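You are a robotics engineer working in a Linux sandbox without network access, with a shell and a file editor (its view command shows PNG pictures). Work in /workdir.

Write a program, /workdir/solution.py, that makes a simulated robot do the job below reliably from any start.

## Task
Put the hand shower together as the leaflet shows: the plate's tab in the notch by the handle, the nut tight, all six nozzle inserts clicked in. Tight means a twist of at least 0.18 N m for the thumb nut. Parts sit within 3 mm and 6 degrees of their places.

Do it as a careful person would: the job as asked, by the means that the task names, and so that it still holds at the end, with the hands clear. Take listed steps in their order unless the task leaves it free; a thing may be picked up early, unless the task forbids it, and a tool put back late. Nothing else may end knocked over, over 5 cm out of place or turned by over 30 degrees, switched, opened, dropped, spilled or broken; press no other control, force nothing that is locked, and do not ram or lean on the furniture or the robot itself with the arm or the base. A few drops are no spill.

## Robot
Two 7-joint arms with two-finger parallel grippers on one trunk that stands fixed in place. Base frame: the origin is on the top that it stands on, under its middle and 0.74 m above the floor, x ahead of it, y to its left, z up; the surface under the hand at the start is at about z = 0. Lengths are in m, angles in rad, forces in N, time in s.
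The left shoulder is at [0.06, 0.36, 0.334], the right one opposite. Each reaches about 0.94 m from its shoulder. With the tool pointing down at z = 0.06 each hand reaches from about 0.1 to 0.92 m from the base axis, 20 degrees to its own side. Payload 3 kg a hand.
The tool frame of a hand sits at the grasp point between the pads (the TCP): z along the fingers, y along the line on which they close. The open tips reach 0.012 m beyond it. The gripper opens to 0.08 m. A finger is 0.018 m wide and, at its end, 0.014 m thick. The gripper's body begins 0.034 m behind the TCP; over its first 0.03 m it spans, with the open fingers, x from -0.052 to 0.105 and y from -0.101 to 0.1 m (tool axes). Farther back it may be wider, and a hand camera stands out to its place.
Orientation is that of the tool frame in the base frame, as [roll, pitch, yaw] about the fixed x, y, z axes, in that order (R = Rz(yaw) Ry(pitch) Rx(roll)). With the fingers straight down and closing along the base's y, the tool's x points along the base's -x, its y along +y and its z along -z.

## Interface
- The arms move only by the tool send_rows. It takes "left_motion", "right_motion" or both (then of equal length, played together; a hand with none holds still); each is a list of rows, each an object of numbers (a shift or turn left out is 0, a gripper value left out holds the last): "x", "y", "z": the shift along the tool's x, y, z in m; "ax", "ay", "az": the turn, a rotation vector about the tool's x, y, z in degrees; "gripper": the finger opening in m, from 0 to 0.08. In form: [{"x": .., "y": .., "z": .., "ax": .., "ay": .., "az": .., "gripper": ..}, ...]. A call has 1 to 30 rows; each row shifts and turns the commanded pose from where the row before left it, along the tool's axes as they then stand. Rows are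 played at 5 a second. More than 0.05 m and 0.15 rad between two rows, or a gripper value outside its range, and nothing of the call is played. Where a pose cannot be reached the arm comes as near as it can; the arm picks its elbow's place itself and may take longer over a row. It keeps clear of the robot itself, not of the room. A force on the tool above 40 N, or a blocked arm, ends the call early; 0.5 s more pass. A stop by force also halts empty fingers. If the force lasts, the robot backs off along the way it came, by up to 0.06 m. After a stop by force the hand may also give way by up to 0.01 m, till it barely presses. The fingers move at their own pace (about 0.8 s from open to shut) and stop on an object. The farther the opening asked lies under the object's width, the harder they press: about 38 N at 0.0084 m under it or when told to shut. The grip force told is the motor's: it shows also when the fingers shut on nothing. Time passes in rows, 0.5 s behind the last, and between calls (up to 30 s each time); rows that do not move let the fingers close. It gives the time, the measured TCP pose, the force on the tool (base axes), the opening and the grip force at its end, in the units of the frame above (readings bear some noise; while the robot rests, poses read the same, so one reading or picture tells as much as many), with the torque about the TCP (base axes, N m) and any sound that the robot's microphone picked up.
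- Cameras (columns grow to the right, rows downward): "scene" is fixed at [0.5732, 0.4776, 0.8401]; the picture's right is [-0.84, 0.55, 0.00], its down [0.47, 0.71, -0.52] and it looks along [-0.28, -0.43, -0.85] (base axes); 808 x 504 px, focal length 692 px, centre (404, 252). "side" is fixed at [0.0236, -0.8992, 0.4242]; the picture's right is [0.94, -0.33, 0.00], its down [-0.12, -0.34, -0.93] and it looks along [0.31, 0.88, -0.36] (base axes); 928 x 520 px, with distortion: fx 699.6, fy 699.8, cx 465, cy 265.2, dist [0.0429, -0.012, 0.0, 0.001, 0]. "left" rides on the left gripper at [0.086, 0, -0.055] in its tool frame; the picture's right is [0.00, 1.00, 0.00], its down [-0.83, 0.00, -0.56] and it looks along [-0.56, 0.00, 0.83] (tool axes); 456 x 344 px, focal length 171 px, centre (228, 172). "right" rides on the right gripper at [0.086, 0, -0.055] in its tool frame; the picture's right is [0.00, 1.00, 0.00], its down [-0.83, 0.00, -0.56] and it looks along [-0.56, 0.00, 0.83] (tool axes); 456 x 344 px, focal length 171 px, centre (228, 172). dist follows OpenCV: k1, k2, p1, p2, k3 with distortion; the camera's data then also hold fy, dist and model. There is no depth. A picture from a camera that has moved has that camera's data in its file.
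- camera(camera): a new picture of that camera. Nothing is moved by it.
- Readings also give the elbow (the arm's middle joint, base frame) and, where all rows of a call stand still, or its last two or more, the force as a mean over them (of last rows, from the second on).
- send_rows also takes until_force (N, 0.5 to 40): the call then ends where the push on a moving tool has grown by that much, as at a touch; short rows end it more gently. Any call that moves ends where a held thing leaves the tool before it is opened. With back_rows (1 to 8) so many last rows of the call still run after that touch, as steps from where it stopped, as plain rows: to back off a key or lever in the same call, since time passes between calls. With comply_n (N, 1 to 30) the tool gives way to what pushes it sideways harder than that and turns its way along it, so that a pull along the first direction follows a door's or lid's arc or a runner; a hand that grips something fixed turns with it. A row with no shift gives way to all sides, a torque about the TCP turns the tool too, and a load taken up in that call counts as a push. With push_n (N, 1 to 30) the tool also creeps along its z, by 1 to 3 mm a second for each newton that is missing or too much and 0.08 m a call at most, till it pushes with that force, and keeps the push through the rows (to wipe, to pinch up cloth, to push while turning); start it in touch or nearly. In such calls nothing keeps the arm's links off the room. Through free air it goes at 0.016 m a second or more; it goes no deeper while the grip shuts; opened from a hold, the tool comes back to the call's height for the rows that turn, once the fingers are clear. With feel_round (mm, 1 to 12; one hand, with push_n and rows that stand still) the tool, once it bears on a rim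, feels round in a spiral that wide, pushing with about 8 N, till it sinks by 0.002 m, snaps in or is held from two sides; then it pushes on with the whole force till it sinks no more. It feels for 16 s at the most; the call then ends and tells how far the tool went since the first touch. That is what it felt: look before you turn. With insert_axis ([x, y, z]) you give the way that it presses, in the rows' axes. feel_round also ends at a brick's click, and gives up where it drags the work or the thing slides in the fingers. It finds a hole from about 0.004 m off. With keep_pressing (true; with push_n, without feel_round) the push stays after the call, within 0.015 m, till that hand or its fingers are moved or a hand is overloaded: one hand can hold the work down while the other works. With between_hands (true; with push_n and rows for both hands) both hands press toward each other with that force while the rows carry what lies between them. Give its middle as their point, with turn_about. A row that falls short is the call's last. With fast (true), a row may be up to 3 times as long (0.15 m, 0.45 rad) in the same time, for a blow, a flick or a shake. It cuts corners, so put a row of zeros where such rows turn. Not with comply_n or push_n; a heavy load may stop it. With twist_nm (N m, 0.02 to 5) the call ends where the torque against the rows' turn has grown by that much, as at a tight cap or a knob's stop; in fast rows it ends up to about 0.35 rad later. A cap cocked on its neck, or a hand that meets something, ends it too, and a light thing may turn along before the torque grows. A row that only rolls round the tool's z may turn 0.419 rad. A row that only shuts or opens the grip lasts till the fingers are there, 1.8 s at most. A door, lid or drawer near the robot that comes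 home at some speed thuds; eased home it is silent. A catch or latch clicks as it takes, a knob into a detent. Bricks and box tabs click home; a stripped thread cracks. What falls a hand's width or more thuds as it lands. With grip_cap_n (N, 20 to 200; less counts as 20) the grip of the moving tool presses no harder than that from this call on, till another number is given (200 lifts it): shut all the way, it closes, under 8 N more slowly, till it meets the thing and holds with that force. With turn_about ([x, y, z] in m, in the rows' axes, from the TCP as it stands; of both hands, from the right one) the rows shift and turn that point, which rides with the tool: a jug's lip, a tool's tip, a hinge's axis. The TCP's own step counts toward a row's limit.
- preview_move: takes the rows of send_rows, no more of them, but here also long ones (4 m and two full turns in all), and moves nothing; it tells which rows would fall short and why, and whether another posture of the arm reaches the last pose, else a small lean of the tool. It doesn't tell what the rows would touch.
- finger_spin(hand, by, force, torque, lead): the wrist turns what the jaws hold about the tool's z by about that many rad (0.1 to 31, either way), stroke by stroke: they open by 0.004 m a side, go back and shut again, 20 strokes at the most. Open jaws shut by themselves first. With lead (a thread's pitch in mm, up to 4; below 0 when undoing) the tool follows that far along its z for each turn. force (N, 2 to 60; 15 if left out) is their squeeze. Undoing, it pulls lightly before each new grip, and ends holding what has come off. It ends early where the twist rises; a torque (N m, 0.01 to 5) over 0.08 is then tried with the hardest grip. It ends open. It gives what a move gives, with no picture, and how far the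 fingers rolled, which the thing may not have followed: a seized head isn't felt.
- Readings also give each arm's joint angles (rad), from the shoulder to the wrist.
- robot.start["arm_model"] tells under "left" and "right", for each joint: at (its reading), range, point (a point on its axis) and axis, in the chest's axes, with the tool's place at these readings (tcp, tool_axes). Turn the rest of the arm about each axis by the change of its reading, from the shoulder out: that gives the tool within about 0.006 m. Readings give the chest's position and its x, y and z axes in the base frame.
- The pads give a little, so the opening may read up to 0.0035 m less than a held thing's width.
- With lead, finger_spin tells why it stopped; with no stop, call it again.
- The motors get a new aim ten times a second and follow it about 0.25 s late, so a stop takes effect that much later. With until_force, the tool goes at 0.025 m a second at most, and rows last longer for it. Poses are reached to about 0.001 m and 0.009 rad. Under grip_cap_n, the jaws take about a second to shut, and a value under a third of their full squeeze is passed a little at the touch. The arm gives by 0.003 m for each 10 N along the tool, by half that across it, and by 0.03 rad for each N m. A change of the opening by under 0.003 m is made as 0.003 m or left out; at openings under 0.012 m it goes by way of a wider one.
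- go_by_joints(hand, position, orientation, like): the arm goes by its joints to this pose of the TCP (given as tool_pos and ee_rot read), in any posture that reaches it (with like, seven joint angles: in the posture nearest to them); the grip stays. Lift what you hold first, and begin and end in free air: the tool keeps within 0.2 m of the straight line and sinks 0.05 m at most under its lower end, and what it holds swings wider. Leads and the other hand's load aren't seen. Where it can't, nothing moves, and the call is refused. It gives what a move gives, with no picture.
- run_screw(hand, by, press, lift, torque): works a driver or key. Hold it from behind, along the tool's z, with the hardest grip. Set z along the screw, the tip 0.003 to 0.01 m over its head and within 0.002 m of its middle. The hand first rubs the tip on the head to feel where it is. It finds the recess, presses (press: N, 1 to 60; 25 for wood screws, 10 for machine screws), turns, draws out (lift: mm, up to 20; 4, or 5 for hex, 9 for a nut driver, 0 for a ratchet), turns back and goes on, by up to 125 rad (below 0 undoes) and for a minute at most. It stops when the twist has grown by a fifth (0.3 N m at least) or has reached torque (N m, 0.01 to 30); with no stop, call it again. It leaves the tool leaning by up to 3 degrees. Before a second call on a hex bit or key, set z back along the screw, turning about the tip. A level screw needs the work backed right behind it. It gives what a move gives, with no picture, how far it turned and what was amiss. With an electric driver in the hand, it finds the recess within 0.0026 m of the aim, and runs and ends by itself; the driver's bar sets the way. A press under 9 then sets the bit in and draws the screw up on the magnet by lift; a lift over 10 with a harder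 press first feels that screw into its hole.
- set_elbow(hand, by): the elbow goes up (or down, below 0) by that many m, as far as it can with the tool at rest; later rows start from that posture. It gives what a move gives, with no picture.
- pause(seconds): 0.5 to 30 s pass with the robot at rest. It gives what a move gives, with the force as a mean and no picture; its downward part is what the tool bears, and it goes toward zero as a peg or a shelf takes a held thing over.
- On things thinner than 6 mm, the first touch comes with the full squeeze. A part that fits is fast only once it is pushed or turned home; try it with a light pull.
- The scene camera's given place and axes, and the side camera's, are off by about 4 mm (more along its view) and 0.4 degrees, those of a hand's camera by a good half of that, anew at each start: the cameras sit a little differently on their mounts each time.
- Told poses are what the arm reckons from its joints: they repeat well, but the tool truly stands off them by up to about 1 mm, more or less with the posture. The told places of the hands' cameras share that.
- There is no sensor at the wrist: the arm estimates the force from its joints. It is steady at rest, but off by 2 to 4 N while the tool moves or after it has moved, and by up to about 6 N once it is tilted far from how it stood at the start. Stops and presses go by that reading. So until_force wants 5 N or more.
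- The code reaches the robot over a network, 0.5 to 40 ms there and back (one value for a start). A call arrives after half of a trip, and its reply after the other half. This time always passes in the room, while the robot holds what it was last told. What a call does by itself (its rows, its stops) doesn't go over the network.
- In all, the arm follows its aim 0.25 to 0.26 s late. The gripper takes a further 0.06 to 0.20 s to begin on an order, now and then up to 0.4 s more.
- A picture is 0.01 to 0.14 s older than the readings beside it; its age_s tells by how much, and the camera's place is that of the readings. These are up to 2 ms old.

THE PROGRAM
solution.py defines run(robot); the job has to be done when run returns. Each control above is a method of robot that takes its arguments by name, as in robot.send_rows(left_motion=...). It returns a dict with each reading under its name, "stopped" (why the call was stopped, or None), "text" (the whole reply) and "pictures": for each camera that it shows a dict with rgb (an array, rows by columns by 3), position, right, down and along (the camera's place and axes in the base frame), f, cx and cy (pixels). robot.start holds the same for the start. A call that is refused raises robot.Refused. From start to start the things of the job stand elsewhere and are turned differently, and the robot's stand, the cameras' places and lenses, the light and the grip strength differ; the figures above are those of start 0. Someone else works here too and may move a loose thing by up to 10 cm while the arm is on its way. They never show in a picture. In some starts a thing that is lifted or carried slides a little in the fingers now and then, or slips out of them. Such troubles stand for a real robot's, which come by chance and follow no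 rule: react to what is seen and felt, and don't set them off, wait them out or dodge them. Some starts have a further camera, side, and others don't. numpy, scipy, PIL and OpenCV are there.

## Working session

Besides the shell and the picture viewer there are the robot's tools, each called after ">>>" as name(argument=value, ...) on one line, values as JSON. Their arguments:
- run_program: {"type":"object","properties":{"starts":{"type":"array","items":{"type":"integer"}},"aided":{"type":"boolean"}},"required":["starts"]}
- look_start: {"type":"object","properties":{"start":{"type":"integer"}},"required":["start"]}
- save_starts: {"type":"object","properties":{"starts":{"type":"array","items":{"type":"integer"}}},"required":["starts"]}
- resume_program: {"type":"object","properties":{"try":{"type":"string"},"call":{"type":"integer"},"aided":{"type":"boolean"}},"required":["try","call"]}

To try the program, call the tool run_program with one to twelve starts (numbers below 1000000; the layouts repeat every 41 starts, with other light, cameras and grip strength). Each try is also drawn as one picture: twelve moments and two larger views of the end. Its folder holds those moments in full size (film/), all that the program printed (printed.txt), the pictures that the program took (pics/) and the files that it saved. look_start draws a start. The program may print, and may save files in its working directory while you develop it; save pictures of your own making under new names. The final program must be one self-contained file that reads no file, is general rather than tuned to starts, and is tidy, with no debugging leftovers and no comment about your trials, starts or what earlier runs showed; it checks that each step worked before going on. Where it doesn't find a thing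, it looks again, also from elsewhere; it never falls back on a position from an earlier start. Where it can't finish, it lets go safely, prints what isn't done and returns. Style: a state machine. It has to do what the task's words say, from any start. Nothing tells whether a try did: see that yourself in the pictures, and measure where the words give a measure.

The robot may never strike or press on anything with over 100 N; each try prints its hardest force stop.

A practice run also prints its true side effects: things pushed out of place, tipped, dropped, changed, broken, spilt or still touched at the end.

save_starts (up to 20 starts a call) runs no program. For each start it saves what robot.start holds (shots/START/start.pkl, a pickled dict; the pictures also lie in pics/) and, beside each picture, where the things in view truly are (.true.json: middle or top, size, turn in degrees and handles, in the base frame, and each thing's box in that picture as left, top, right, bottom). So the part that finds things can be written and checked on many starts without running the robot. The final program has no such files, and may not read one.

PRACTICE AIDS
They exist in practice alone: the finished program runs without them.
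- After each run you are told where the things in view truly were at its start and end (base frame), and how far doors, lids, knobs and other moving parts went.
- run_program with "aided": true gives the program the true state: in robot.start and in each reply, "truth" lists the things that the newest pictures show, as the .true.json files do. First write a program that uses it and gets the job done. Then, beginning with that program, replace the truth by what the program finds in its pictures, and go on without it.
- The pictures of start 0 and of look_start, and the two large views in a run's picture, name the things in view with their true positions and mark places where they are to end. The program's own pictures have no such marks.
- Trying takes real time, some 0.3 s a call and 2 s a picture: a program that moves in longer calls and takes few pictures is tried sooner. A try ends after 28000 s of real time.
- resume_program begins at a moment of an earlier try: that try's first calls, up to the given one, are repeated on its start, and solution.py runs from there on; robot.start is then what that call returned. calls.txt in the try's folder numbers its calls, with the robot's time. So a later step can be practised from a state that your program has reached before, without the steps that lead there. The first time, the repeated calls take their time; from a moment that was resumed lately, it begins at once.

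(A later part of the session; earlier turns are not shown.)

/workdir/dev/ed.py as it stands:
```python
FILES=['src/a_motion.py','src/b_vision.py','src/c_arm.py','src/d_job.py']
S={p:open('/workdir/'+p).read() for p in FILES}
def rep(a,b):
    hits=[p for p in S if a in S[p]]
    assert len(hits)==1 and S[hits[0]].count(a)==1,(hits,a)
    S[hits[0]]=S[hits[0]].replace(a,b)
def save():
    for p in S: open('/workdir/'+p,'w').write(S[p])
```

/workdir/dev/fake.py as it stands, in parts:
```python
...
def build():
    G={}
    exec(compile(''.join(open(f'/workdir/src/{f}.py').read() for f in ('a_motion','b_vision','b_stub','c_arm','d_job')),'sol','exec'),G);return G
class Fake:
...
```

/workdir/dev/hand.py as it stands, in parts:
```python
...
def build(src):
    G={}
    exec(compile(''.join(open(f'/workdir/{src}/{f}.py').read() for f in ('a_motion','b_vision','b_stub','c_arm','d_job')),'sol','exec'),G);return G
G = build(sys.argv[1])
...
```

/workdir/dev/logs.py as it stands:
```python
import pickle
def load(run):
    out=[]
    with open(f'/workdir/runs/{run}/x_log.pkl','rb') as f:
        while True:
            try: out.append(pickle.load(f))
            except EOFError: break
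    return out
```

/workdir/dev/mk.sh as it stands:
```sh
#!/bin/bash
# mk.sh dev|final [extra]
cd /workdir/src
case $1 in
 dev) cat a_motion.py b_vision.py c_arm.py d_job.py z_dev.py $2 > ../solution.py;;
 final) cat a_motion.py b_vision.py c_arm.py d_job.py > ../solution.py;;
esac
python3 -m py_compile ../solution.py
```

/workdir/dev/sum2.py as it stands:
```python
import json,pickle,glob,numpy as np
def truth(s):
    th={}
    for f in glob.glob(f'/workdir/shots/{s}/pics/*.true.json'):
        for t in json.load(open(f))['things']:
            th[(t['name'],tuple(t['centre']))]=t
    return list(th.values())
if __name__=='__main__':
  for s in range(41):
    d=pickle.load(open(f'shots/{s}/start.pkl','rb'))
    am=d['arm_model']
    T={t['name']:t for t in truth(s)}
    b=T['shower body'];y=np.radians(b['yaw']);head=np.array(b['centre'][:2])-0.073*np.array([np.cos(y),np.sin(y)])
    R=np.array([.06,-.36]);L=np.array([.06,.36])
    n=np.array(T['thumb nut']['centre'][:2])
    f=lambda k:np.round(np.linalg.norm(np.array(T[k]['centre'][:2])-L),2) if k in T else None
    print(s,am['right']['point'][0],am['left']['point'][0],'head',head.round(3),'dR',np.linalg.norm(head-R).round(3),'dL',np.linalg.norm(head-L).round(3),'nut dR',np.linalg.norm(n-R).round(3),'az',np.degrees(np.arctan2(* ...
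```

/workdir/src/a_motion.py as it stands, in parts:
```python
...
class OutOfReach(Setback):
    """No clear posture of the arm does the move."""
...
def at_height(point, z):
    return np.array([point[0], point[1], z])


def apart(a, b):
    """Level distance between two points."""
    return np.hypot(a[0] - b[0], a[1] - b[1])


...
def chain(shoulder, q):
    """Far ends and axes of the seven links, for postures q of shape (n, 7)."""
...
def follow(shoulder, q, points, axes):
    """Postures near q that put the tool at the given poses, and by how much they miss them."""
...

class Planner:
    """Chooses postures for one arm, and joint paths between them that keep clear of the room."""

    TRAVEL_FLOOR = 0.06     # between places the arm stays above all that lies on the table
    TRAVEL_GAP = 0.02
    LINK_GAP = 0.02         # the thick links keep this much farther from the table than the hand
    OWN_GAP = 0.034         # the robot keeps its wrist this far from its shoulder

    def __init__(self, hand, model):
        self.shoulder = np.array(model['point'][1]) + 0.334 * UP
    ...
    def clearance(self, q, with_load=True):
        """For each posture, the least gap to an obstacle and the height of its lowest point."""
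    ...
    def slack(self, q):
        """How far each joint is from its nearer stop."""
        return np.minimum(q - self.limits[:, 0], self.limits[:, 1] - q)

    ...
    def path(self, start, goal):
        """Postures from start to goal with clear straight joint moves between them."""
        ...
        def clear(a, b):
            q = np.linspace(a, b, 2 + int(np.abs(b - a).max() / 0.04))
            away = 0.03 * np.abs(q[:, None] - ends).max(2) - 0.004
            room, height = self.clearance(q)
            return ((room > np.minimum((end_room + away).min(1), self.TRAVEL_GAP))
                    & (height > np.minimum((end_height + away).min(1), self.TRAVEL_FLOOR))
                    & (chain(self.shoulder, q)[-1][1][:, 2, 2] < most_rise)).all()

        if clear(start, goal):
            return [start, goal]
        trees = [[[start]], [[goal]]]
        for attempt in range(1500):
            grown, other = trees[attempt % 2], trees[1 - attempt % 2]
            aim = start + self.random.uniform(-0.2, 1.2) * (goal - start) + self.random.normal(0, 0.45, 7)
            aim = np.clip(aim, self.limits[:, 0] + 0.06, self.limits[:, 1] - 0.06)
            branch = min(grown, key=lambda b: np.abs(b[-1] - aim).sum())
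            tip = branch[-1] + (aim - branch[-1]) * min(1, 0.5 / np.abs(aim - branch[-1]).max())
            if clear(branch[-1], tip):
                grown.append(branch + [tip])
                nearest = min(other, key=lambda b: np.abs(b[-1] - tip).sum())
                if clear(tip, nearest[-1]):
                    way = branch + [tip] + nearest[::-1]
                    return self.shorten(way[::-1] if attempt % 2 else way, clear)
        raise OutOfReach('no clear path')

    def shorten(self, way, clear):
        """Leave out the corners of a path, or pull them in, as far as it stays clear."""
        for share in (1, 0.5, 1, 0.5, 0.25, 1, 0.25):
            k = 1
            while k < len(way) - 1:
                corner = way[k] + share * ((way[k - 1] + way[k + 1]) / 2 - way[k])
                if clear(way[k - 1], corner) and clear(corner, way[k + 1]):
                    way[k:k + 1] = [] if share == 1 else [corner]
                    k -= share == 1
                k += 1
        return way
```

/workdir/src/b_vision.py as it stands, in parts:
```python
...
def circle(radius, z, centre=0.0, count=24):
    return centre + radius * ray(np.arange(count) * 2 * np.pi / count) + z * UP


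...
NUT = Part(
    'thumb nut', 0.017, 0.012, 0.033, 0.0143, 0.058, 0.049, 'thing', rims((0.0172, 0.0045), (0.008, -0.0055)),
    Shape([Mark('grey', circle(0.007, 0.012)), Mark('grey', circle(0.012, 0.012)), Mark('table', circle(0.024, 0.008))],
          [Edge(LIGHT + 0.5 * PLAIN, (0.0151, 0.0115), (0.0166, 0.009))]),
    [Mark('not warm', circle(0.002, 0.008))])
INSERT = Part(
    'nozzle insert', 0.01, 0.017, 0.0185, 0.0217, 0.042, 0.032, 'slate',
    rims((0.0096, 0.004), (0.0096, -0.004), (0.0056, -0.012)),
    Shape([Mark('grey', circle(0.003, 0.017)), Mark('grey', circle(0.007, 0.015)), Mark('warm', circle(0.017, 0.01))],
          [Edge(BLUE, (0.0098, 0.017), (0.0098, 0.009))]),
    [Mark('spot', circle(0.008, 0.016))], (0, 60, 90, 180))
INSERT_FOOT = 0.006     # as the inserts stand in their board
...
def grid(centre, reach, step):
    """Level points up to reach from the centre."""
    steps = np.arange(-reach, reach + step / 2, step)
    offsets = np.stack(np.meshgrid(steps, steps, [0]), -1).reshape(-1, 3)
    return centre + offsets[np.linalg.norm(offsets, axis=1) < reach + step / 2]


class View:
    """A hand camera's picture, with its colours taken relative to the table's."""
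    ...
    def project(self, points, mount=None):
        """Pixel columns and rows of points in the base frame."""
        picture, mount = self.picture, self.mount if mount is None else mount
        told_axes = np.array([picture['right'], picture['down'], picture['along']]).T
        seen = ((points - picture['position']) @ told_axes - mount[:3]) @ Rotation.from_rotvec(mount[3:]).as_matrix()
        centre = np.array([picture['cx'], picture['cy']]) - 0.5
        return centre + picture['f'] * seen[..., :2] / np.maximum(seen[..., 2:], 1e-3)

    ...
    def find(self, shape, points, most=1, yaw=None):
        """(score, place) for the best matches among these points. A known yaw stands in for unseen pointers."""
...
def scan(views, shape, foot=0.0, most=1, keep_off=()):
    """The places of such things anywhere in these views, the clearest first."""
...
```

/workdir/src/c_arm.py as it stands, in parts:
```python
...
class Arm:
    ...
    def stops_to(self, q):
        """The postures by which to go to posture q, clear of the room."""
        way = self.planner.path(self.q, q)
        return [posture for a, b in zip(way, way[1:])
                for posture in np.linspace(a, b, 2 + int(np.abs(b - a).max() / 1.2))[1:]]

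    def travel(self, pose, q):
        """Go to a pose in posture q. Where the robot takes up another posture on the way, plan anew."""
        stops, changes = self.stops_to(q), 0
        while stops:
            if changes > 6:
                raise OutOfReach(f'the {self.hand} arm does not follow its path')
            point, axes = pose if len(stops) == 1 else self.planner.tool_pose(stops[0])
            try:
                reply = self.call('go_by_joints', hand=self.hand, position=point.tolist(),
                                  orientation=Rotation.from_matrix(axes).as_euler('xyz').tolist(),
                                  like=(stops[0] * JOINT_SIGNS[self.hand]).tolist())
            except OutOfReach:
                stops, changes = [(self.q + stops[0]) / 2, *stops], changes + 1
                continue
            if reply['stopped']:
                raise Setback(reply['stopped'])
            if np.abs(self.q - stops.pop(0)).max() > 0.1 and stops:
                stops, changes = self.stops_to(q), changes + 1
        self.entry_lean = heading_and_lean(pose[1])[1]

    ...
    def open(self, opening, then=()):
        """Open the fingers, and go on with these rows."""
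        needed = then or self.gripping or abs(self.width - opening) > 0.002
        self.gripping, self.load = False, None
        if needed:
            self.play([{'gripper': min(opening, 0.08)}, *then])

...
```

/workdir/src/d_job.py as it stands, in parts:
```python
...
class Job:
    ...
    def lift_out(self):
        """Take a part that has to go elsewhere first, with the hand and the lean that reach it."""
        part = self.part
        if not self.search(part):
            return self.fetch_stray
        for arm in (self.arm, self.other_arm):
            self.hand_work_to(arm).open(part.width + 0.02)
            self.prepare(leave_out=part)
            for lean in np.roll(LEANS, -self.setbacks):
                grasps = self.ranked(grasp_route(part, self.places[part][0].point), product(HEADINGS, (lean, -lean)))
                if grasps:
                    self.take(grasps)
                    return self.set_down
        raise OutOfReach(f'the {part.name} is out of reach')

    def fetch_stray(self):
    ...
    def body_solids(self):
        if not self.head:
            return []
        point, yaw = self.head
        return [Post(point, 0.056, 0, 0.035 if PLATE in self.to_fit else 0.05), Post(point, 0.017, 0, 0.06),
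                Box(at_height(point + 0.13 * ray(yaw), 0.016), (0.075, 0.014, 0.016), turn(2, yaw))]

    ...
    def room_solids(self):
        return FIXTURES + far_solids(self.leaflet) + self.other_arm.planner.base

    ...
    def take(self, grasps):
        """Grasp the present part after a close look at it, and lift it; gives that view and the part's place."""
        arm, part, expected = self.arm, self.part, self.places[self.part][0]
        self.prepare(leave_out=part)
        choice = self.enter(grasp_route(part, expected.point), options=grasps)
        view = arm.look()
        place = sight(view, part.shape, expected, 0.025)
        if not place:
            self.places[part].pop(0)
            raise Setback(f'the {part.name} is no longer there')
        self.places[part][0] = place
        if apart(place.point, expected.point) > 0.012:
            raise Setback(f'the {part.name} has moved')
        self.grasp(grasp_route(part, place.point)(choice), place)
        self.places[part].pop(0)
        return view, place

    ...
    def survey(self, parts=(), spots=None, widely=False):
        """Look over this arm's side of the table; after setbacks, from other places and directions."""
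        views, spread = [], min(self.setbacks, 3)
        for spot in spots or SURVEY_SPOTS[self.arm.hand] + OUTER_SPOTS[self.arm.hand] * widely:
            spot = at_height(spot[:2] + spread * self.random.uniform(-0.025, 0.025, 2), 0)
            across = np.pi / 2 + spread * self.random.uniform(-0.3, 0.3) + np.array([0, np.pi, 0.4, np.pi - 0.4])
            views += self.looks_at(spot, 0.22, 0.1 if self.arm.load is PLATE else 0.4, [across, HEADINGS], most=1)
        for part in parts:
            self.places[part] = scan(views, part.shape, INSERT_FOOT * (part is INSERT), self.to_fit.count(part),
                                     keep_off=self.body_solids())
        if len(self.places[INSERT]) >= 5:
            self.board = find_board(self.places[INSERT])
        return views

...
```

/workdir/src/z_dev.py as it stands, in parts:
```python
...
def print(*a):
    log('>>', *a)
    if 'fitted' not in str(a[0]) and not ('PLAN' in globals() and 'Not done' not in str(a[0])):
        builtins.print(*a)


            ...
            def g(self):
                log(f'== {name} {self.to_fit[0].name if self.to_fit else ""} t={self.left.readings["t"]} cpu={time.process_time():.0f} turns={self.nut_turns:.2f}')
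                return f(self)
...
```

```bash
cd /workdir; sed -n '/== lift_out/,$p' runs/068_start31/x_dev.txt | cut -c1-230 | head -60; cat dev/legs.py | head -30; cat src/t_trace.py; python3 - <<'E'
import sys; sys.path.insert(0,'dev')
import logs, numpy as np, cv2
L=logs.load('068_start31')
for e in L[-26:]:
    t=[t for t in e['truth'] if t['name']=='thumb nut']
    print(e['n'],e['t'],e['hand'],e['pose'][0].round(3),e['q'].round(2),t and (t[0]['centre'],t[0]['tilt']))
E
```

```text
== lift_out thumb nut t=232.6 cpu=17 turns=0.00
      look 42 ['take', 'lift_out'] t=242.2
      note right send_rows {'until_force': 10} 246.7 [ 0.1348 -0.4596  0.0195] [2.4, 0.2, -3.8] w 0.0531 []
>> lift_out: the fingers do not get round the thumb nut
== lift_out thumb nut t=248.1 cpu=18 turns=0.00
      look 43 ['take', 'lift_out'] t=249.3
      note right send_rows {'until_force': 10} 253.2 [ 0.1349 -0.4588  0.0187] [0.4, 1.0, -1.6] w 0.0531 []
== set_down thumb nut t=257.2 cpu=18 turns=0.00
      refused go_by_joints it found no way there; nothing moved right from [ 0.05  0.26 -1.05  2.82 -2.73 -0.44 -0.62] to [ 0.72 -0.04 -0.27  2.49 -1.92  0.21 -1.28] [ 0.1586 -0.4824  0.0909] [ 0.499 -0.099  0.232] load thumb nut
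      note right send_rows {} 261.8 [ 0.5003 -0.1059  0.2275] [0.6, -0.3, -1.6] w 0.0426 ['heard: thud']
      note right go_by_joints {} 261.8 [ 0.5003 -0.1059  0.2275] [0.6, -0.3, -1.6] w 0.0426 ['heard: thud']
>> set_down: the thumb nut left the fingers
== set_down thumb nut t=261.8 cpu=19 turns=0.00
== check thumb nut t=261.8 cpu=19 turns=0.00
      note right go_by_joints {} 263.8 [0.4243 0.0159 0.1952] [1.3, -0.2, -2.5] w 0.0426 ['heard: thud']
      look 44 ['find_head', '<lambda>'] t=265.7
      CHECK thumb nut [0.]
>> the thumb nut is not in its place
== fetch_stray thumb nut t=265.7 cpu=19 turns=0.00
      look 45 ['looks_at', 'survey'] t=269.3
      look 46 ['looks_at', 'survey'] t=271.0
      look 47 ['looks_at', 'survey'] t=275.2
      look 48 ['looks_at', 'survey'] t=283.3
      look 49 ['find_head', 'attempt'] t=288.2
      look 50 ['looks_at', 'looks_round'] t=294.2
      look 51 ['looks_at', 'looks_round'] t=296.1
      look 52 ['looks_at', 'looks_round'] t=304.4
      look 53 ['looks_at', 'looks_round'] t=308.0
   LIE 50+4 thing reach 0.075 score 0.69 at [348  93  47] tilt 90 yaw -21 | true off [-2960 -1161  -781] tilt 180 from head 3142
   LIE 50+4 thing reach 0.06 score 0.78 at [305 140  49] tilt 28 yaw -165 | true off [-2917 -1208  -783] tilt 180 from head 3142
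== search_widely thumb nut t=308.0 cpu=26 turns=0.00
      look 54 ['looks_at', 'survey'] t=315.4
      look 55 ['looks_at', 'survey'] t=317.4
      look 56 ['looks_at', 'survey'] t=319.2
      look 57 ['looks_at', 'survey'] t=321.4
      look 58 ['looks_at', 'survey'] t=323.1
      look 59 ['looks_at', 'survey'] t=325.3
      look 60 ['looks_at', 'survey'] t=331.5
      look 61 ['looks_at', 'survey'] t=339.2
== lift_out thumb nut t=339.2 cpu=29 turns=0.00
>> lift_out: the thumb nut is out of reach
== lift_out thumb nut t=349.8 cpu=31 turns=0.00
>> lift_out: the thumb nut is out of reach
== lift_out thumb nut t=351.6 cpu=33 turns=0.00
>> lift_out: the thumb nut is out of reach
== lift_out thumb nut t=356.2 cpu=35 turns=0.00
>> lift_out: the thumb nut is out of reach
== lift_out thumb nut t=357.8 cpu=37 turns=0.00
>> lift_out: the thumb nut is out of reach
== lift_out thumb nut t=361.9 cpu=39 turns=0.00
>> lift_out: the thumb nut is out of reach
== lift_out thumb nut t=363.5 cpu=41 turns=0.00
>> lift_out: the thumb nut is out of reach
== lift_out thumb nut t=367.7 cpu=44 turns=0.00
>> lift_out: the thumb nut is out of reach
== lift_out thumb nut t=369.7 cpu=46 turns=0.00
>> lift_out: the thumb nut is out of reach
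== lift_out thumb nut t=374.4 cpu=48 turns=0.00
>> lift_out: the thumb nut is out of reach
== lift_out thumb nut t=375.9 cpu=50 turns=0.00
import sys, glob, pickle, numpy as np
np.set_printoptions(precision=2, suppress=True, linewidth=220)
L = []
for p in sorted(glob.glob(f'runs/{sys.argv[1]}_*/x_legs.pkl')):
    f = open(p, 'rb')
    while True:
        try: L.append(dict(pickle.load(f), run=p[14:-11]))
        except EOFError: break
dev = np.array([np.abs(e['got'] - e['like']).max() for e in L]); q2 = np.array([abs(e['like'][1]) for e in L]); off = np.array([e['off'] for e in L])
print(len(L), 'legs')
for a, b in zip([0, .02, .05, .1, .2, .4], [.02, .05, .1, .2, .4, 2]):
    m = (q2 >= a) & (q2 < b)
    if m.any(): print(f'|q2| {a}-{b}: n {m.sum()} dev med {np.median(dev[m]):.3f} p90 {np.percentile(dev[m], 90):.3f} max {dev[m].max():.3f}  tool off max {off[m].max():.3f}')
for k in np.argsort(-off)[:8]:
    e = L[k]; print(e['run'], e['t'], e['hand'], e['q0'], e['like'], e['got'], f"off {e['off']:.3f} room {e['plan'][0].min():.3f}>{e['true'][0].min():.3f} h {e['plan'][1].min():.3f}>{e['true'][1].min():.3f}")
print('lowest', sorted((round(e['true'][1].min(), 3), e['run'], e['t']) for e in L)[:4])
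print('tightest', sorted((round(e['true'][0].min(), 3), e['run'], e['t']) for e in L)[:4])


def run(robot):
    global JOB
    install(robot)
    JOB = Job(robot)
    real_call = Arm.call

    def call(self, control, **a):
        q0 = self.q
        try:
            return real_call(self, control, **a)
        finally:
            if control == 'go_by_joints' and np.abs(self.q - q0).max() > 1e-3:
                like = np.array(a['like']) * JOINT_SIGNS[self.hand]
                plan, true = (self.planner.clearance(np.linspace(q0, end, 41)) for end in (like, self.q))
                tools = [chain(self.planner.shoulder, np.linspace(q0, end, 41))[-1][0] for end in (like, self.q)]
                with open('x_legs.pkl', 'ab') as f:
                    pickle.dump(dict(t=self.readings['t'], hand=self.hand, q0=q0, like=like, got=self.q, plan=plan, true=true, off=np.linalg.norm(tools[0] - tools[1], axis=1).max(), stack=[f.function for f in inspect.stack()[2:7]]), f)
    Arm.call = call
    JOB.run()
36 217.5 right [0.301 0.153 0.121] [ 0.89  0.39  0.24  2.16 -0.17  0.61 -0.3 ] ([0.13, -0.454, 0.006], 0)
37 218.7 right [0.33  0.176 0.22 ] [ 1.08  0.28  0.03  2.   -0.01  0.87 -0.46] ([0.13, -0.454, 0.006], 0)
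38 220.4 right [0.29  0.006 0.22 ] [ 1.   -0.17  0.01  2.59  0.    0.73 -0.56] ([0.13, -0.454, 0.006], 0)
39 222.1 right [ 0.28  -0.164  0.22 ] [ 1.17 -0.73 -0.54  2.98 -0.46  0.87 -0.52] ([0.13, -0.454, 0.006], 0)
40 226.2 right [ 0.33  -0.286  0.22 ] [-0.3  -0.86  0.7   3.    0.63  0.97  1.39] ([0.13, -0.454, 0.006], 0)
41 232.6 right [ 0.3   -0.524  0.22 ] [-0.03 -0.8  -0.68  2.97 -0.6   0.94 -1.74] ([0.13, -0.454, 0.006], 0)
42 242.2 right [ 0.156 -0.48   0.085] [-0.03  0.26 -0.98  2.82 -2.72 -0.42 -0.63] ([0.13, -0.454, 0.006], 0)
43 249.3 right [ 0.156 -0.481  0.085] [-0.02  0.27 -0.99  2.82 -2.7  -0.43 -0.65] ([0.13, -0.454, 0.006], 0)
44 265.7 right [0.259 0.088 0.14 ] [ 0.87  0.17  0.28  2.44 -0.09  0.55 -2.45] ([-1.984, -0.824, -0.723], 90)
45 269.3 right [0.377 0.175 0.22 ] [ 1.1   0.34 -0.07  1.91  0.02  0.9  -0.93] ([-2.612, -1.068, -0.734], 180)
46 271.0 right [0.32  0.033 0.22 ] [ 1.08 -0.06 -0.1   2.46 -0.01  0.74 -0.46] ([-2.612, -1.068, -0.734], 180)
47 275.2 right [ 0.335 -0.374  0.22 ] [ 0.53 -0.9  -0.72  3.01 -0.66  1.   -2.45] ([-2.612, -1.068, -0.734], 180)
48 283.3 right [ 0.338 -0.443  0.22 ] [-0.86 -0.81  0.7   2.98  0.61  0.94  1.44] ([-2.612, -1.068, -0.734], 180)
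49 288.2 right [0.324 0.152 0.14 ] [ 0.61  0.41  0.49  2.12 -0.3   0.68  0.26] ([-2.612, -1.068, -0.734], 180)
50 294.2 right [0.318 0.122 0.138] [ 0.84  0.3   0.23  2.23 -0.12  0.61 -2.5 ] ([-2.612, -1.068, -0.734], 180)
51 296.1 right [0.301 0.131 0.137] [ 0.19  0.49  0.92  2.21 -0.61  0.71 -3.18] ([-2.612, -1.068, -0.734], 180)
52 304.4 right [0.282 0.106 0.137] [ 1.19  0.23 -0.06  2.34  0.02  0.57  0.85] ([-2.612, -1.068, -0.734], 180)
53 308.0 right [0.305 0.093 0.137] [ 0.92  0.23  0.15  2.35 -0.07  0.57 -0.71] ([-2.612, -1.068, -0.734], 180)
54 315.4 right [0.409 0.172 0.22 ] [ 0.94  0.38  0.05  1.85 -0.02  0.92 -0.97] ([-2.612, -1.068, -0.734], 180)
55 317.4 right [0.251 0.018 0.22 ] [ 0.99 -0.2   0.12  2.62  0.03  0.72 -0.62] ([-2.612, -1.068, -0.734], 180)
56 319.2 right [ 0.384 -0.275  0.22 ] [ 0.51 -0.5  -0.29  2.87 -0.2   0.76 -1.19] ([-2.612, -1.068, -0.734], 180)
57 321.4 right [ 0.324 -0.558  0.22 ] [-0.33 -0.54 -0.36  2.89 -0.26  0.78 -2.09] ([-2.612, -1.068, -0.734], 180)
58 323.1 right [ 0.414 -0.507  0.22 ] [-0.49 -0.32  0.1   2.73  0.04  0.73 -1.41] ([-2.612, -1.068, -0.734], 180)
59 325.3 right [ 0.389 -0.734  0.22 ] [-0.53  0.01 -0.32  2.37  0.01  0.76 -0.33] ([-2.612, -1.068, -0.734], 180)
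60 331.5 right [ 0.099 -0.635  0.22 ] [-0.8  -0.91 -0.77  3.   -0.71  1.02 -3.28] ([-2.612, -1.068, -0.734], 180)
61 339.2 right [ 0.083 -0.098  0.22 ] [ 2.12 -1.02 -0.8   3.03 -0.76  1.09 -2.67] ([-2.612, -1.068, -0.734], 180)
```

```bash
cd /workdir; cp -r src src_v068; cat > dev/carry.py <<'E'
# heights and speeds at which loads travel, in the kinematic stand-in
import sys,io,contextlib,time,pickle;sys.path.insert(0,'/workdir/dev')
from fake import *
G=build();out=[]
real=G['Arm'].travel
for n in map(int,sys.argv[2:]):
    r=Fake(G,n)
    def travel(self,pose,q):
        k=len(r.hist);q0=self.q;load=self.load;t=r.t;c=time.process_time()
        real(self,pose,q)
        if load:
            qs=[q0]+[q for h,q in r.hist[k:]]
            Q=np.concatenate([np.linspace(a,b,12) for a,b in zip(qs,qs[1:])]);P=G['chain'](self.planner.shoulder,Q)[-1][0]
            steps=np.linalg.norm(np.diff(P,axis=0),axis=1)
            out.append(dict(n=n,hand=self.hand,part=load.name,qs=qs,P=P,t=r.t-t,cpu=time.process_time()-c,length=steps.sum(),low=self.planner.clearance(Q)[1].min(),room=self.planner.clearance(Q)[0].min()))
    G['Arm'].travel=travel
    o=io.StringIO()
    with contextlib.redirect_stdout(o): G['run'](r)
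    L=[l for l in o.getvalue().split('\n') if l and 'fitted' not in l]
    if len(L)>1: print(n,L[-4:])
pickle.dump(out,open(sys.argv[1],'wb'))
E
cat > dev/carry.sh <<'E'
cd /workdir; A=$(seq $1 2 $2); B=$(seq $(($1+1)) 2 $2)
(OMP_NUM_THREADS=1 python dev/carry.py /tmp/ca.pkl $A &  OMP_NUM_THREADS=1 python dev/carry.py /tmp/cb.pkl $B; wait)
python3 - <<'F'
import pickle,numpy as np,cv2
L=pickle.load(open('/tmp/ca.pkl','rb'))+pickle.load(open('/tmp/cb.pkl','rb'))
np.set_printoptions(precision=3,suppress=True,linewidth=200)
im=np.full((420,1200,3),255,np.uint8)
for key in dict.fromkeys((e['hand'],e['part']) for e in L):
    E=[e for e in L if (e['hand'],e['part'])==key]
    f=lambda g:np.percentile([g(e) for e in E],[50,90,100])
    print(key,len(E),'zmax',f(lambda e:e['P'][:,2].max()),'xmax',f(lambda e:e['P'][:,0].max()),'len',f(lambda e:e['length']),'legs',f(lambda e:len(e['qs'])-1),'t',f(lambda e:e['t']).round(1),'cpu',f(lambda e:e['cpu'])[2].round(1),'low',round(min(e['low'] for e in E),3),'room',round(min(e['room'] for e in E),3))
    for e in E:
        if key[0]=='right':
            x0=0 if 'nut' in key[1] else 600
            p=np.stack([x0+200-450*e['P'][:,1],330-450*e['P'][:,0]],1).astype(int)
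            for a,b,z in zip(p,p[1:],e['P'][:,2]): cv2.line(im,tuple(map(int,a)),tuple(map(int,b)),(int(255-min(255,max(0,z-.09)*1800)),0,int(min(255,max(0,z-.09)*1800))))
            cv2.circle(im,(x0+200+162,303),50,(0,0,0));cv2.line(im,(x0,105),(x0+500,105),(0,160,0))
cv2.imwrite('dev/m.png',im)
F
E
time bash dev/carry.sh 0 19
```

```text
('left', 'flow disc') 22 zmax [0.15 0.15 0.15] xmax [0.225 0.382 0.394] len [0.177 0.385 0.473] legs [1. 2. 3.] t [1.9 3.2 7. ] cpu 0.0 low 0.06 room 0.012
('left', 'rotor') 26 zmax [0.15  0.15  0.215] xmax [0.322 0.403 0.507] len [0.336 0.454 0.703] legs [1.  2.5 3. ] t [1.9 5.4 6.7] cpu 0.1 low 0.062 room -0.003
('left', 'face plate') 20 zmax [0.18 0.18 0.18] xmax [0.361 0.385 0.444] len [0.276 0.357 0.381] legs [1. 1. 1.] t [1.5 2.2 2.3] cpu 0.0 low 0.08 room 0.01
('left', 'spray ring') 20 zmax [0.15  0.15  0.169] xmax [0.311 0.379 0.41 ] len [0.391 0.492 0.565] legs [2. 3. 3.] t [4.2 6.3 6.4] cpu 0.1 low 0.061 room -0.004
('right', 'thumb nut') 20 zmax [0.222 0.276 0.33 ] xmax [0.532 0.588 0.633] len [1.028 1.243 1.515] legs [3. 4. 5.] t [6.7 8.1 9.4] cpu 1.9 low 0.063 room -0.012
('left', 'thumb nut') 20 zmax [0.15 0.15 0.15] xmax [0.398 0.4   0.4  ] len [0.115 0.188 0.188] legs [2. 3. 3.] t [5.1 7.2 7.5] cpu 0.0 low 0.08 room 0.027
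('right', 'nozzle insert') 120 zmax [0.15  0.256 0.357] xmax [0.491 0.548 0.619] len [0.713 0.873 1.427] legs [2. 3. 4.] t [3.6 6.4 8.3] cpu 0.2 low 0.068 room 0.02
real	1m12.109s
user	2m16.731s
sys	0m0.194s
```

View /workdir/dev/m.png

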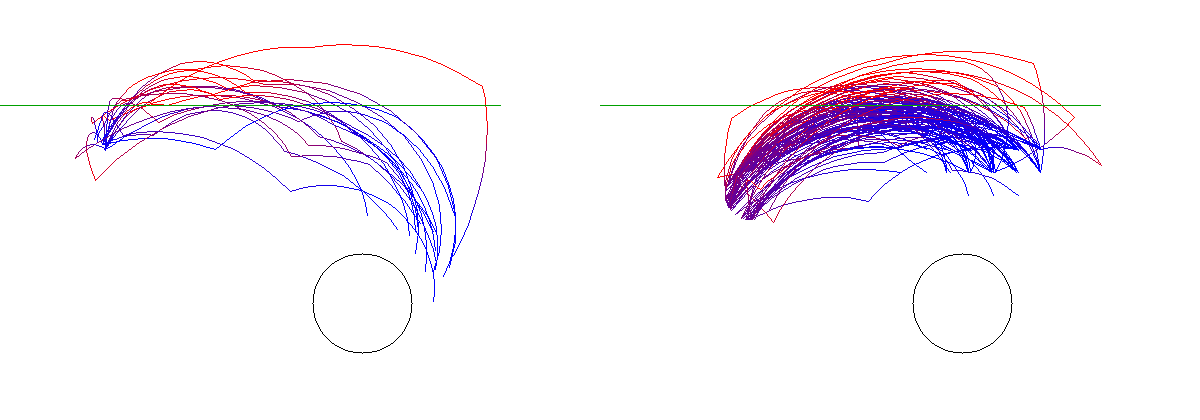

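```bash
cd /workdir; cat > /tmp/t.py <<'E'
import sys; sys.path.insert(0,'dev')
import logs, numpy as np, cv2, glob
G={}
exec(''.join(open(f'src/{f}.py').read() for f in ('a_motion','b_vision','c_arm','d_job')),G); globals().update(G)
ims=[]
for run in ['068_start31','068_start25','068_start22','067_start9','067_start30','067_start22']:
  L=logs.load(run)
  for e in L:
    if 'search_widely' not in e['stack'] : continue
    v=View(e['pic'],e['mount'])
    pts=grid(at_height(v.picture['position'],0),0.33,0.003)
    pts=pts[np.hypot(*(pts-e['head'][0])[:,:2].T)>.062]
    true=[t['centre'] for t in e['truth'] if t['name']=='thumb nut']
    for s,p in v.find(NUT.shape,pts,2):
        ok=bool(true) and apart(true[0],p.point)<.02
        print(run,e['n'],round(s,2),p.point[:2].round(3),ok)
        if not ok:
            im=e['pic']['rgb'][:210,:,::-1].copy();cv2.circle(im,tuple(v.project(p.point).astype(int).tolist()),18,(0,0,255));ims.append(im)
cv2.imwrite('dev/m.png',np.hstack(ims[:3]))
E
python3 /tmp/t.py
```

```text
068_start31 54 0.63 [ 0.255 -0.015] False
068_start31 54 0.59 [0.264 0.005] False
068_start31 55 0.68 [0.275 0.024] False
068_start31 55 0.65 [ 0.242 -0.069] False
068_start31 57 0.59 [ 0.484 -0.362] False
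068_start31 61 0.75 [ 0.25  -0.067] False
068_start31 61 0.64 [0.275 0.008] False
068_start25 48 0.69 [ 0.283 -0.041] False
068_start25 48 0.67 [0.292 0.047] False
068_start25 49 0.72 [ 0.278 -0.063] False
068_start25 49 0.68 [0.291 0.043] False
068_start25 55 0.72 [ 0.279 -0.069] False
068_start25 78 0.71 [ 0.276 -0.07 ] False
068_start25 78 0.69 [0.288 0.035] False
068_start25 79 0.69 [0.289 0.024] False
068_start25 79 0.66 [ 0.286 -0.004] False
068_start25 81 0.58 [0.625 0.4  ] True
068_start25 82 1.0 [0.625 0.399] True
068_start25 103 0.82 [ 0.275 -0.075] False
068_start25 103 0.67 [0.293 0.038] False
068_start25 108 0.7 [ 0.275 -0.07 ] False
068_start25 108 0.7 [0.289 0.014] False
067_start22 53 0.81 [ 0.232 -0.056] False
067_start22 53 0.68 [0.277 0.05 ] False
067_start22 54 0.66 [ 0.249 -0.004] False
067_start22 54 0.66 [0.259 0.021] False
067_start22 55 0.79 [ 0.225 -0.053] False
067_start22 55 0.57 [ 0.232 -0.032] False
067_start22 57 0.7 [ 0.606 -0.701] True
067_start22 58 1.0 [ 0.605 -0.701] True
```

View /workdir/dev/m.png

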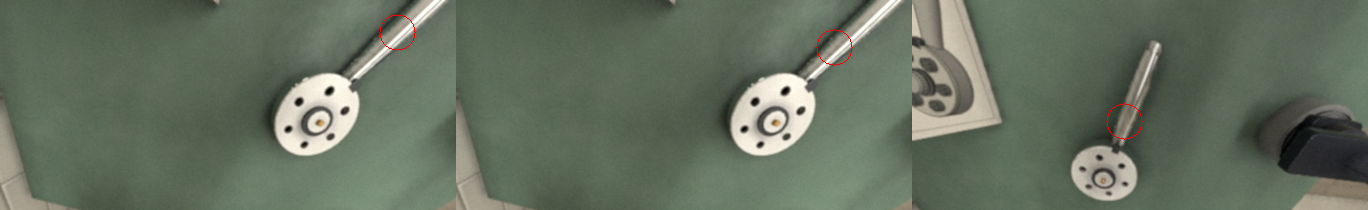

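```bash
cd /workdir; cat > /tmp/e3.py <<'E'
import sys; sys.path.insert(0,'dev')
from ed import *
rep('''        for part in parts:
            self.places[part] = scan(views, part.shape, INSERT_FOOT * (part is INSERT), self.to_fit.count(part),
                                     keep_off=self.body_solids())
''','''        known = self.body_solids() + (self.room_solids() if self.leaflet else [])
        for part in parts:
            self.places[part] = scan(views, part.shape, INSERT_FOOT * (part is INSERT), self.to_fit.count(part), known)
''')
rep('''        raise OutOfReach(f'the {part.name} is out of reach')
''','''        self.places[part].pop(0)
        raise OutOfReach(f'the {part.name} is out of reach')
''')
rep('''        if clear(start, goal):
            return [start, goal]
        trees''','''        way = [start, goal] if clear(start, goal) else self.shorten(self.detour(start, goal, clear), clear)
        return self.keep_low(way, clear) if self.load_radius else way

    def detour(self, start, goal, clear):
        """Any clear path, found by growing a tree of postures from either end."""
        trees''')
rep("                    return self.shorten(way[::-1] if attempt % 2 else way, clear)","                    return way[::-1] if attempt % 2 else way")
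rep('''                k += 1
        return way
''','''                k += 1
        return way

    def keep_low(self, way, clear):
        """Bend a path on which the load would swing up, so that it has not far to fall if it slips."""
        q = divided(way, 0.6)
        points, axes = chain(self.shoulder, q)[-1]
        aims = np.minimum(points, np.maximum(points[0], points[-1]))
        if (points - aims)[:, 2].max() < 0.03:
            return way
        for share in np.linspace(0.1, 1, 10):
            bent, miss = follow(self.shoulder, q, points + share * (aims - points), axes)
            for k in range(1, len(q) - 1):
                reached = miss[k] < 0.002 and self.slack(bent[k]).min() > 0.06
                if reached and clear(q[k - 1], bent[k]) and clear(bent[k], q[k + 1]):
                    q[k] = bent[k]
        return q
''')
rep('''class Planner:
''','''def divided(way, step):
    """The postures along a path, such that no joint turns by more than step from one to the next."""
    legs = [np.linspace(a, b, 2 + int(np.abs(b - a).max() / step))[1:] for a, b in zip(way, way[1:])]
    return np.concatenate([way[:1], *legs])


class Planner:
''')
rep('''        way = self.planner.path(self.q, q)
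        return [posture for a, b in zip(way, way[1:])
                for posture in np.linspace(a, b, 2 + int(np.abs(b - a).max() / 1.2))[1:]]
''','''        return list(divided(self.planner.path(self.q, q), 1.2)[1:])
''')
save()
E
python3 /tmp/e3.py; time bash dev/carry.sh 0 19
```

```text
('left', 'flow disc') 22 zmax [0.15 0.15 0.15] xmax [0.225 0.382 0.394] len [0.177 0.385 0.473] legs [1. 2. 3.] t [1.9 3.2 7. ] cpu 0.0 low 0.06 room 0.012
('left', 'rotor') 26 zmax [0.15  0.15  0.177] xmax [0.322 0.403 0.496] len [0.336 0.454 0.67 ] legs [1.  2.5 6. ] t [ 1.9  5.4 10.8] cpu 0.2 low 0.062 room -0.003
('left', 'face plate') 20 zmax [0.18 0.18 0.18] xmax [0.361 0.385 0.444] len [0.276 0.357 0.381] legs [1. 1. 1.] t [1.5 2.2 2.3] cpu 0.0 low 0.08 room 0.01
('left', 'spray ring') 20 zmax [0.15  0.15  0.169] xmax [0.311 0.379 0.41 ] len [0.391 0.492 0.565] legs [2. 3. 3.] t [4.2 6.3 6.4] cpu 0.1 low 0.061 room -0.004
('right', 'thumb nut') 20 zmax [0.1   0.172 0.258] xmax [0.433 0.47  0.507] len [0.905 1.092 1.333] legs [6. 7. 7.] t [11.8 14.  15.2] cpu 2.0 low 0.06 room -0.012
('left', 'thumb nut') 20 zmax [0.15 0.15 0.15] xmax [0.398 0.4   0.4  ] len [0.115 0.188 0.188] legs [2. 3. 3.] t [5.1 7.2 7.5] cpu 0.0 low 0.08 room 0.027
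('right', 'nozzle insert') 120 zmax [0.15  0.178 0.322] xmax [0.471 0.513 0.612] len [0.692 0.805 1.372] legs [2. 4. 9.] t [ 3.8  7.  18.6] cpu 0.3 low 0.068 room 0.02
real	1m14.333s
user	2m21.860s
sys	0m0.182s
```

View /workdir/dev/m.png

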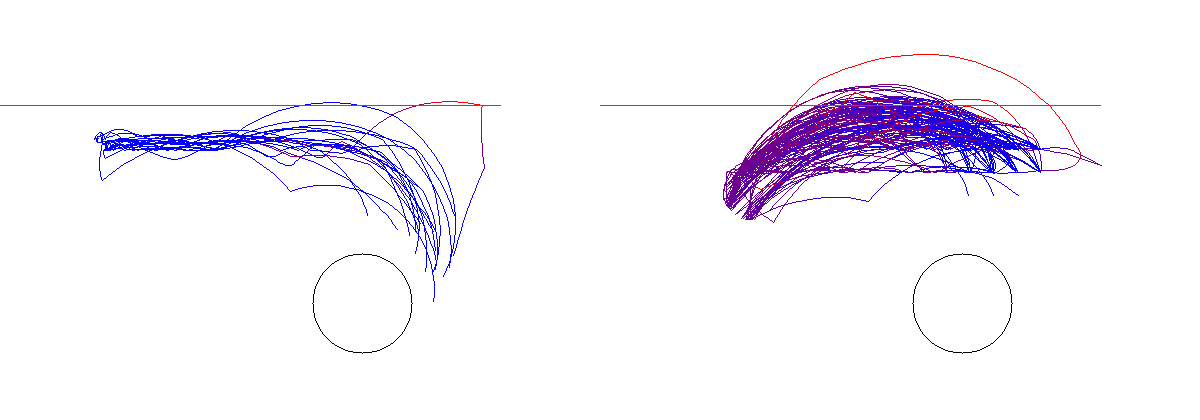

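```bash
cd /workdir; python3 - <<'E'
s=open('src/t_trace.py').read()
s=s.replace("    JOB.run()","""    real = JOB.hold_handle

    def hold_handle():
        builtins.print('NUT HANDED OVER', JOB.setbacks)
    JOB.hold_handle = hold_handle
    JOB.run()""")
s=s.replace("hand=self.hand, q0","load=self.load and self.load.name, hand=self.hand, q0")
open('src/t_trace2.py','w').write(s)
E
bash dev/mk.sh dev t_trace2.py
```

```text
(no output)
```

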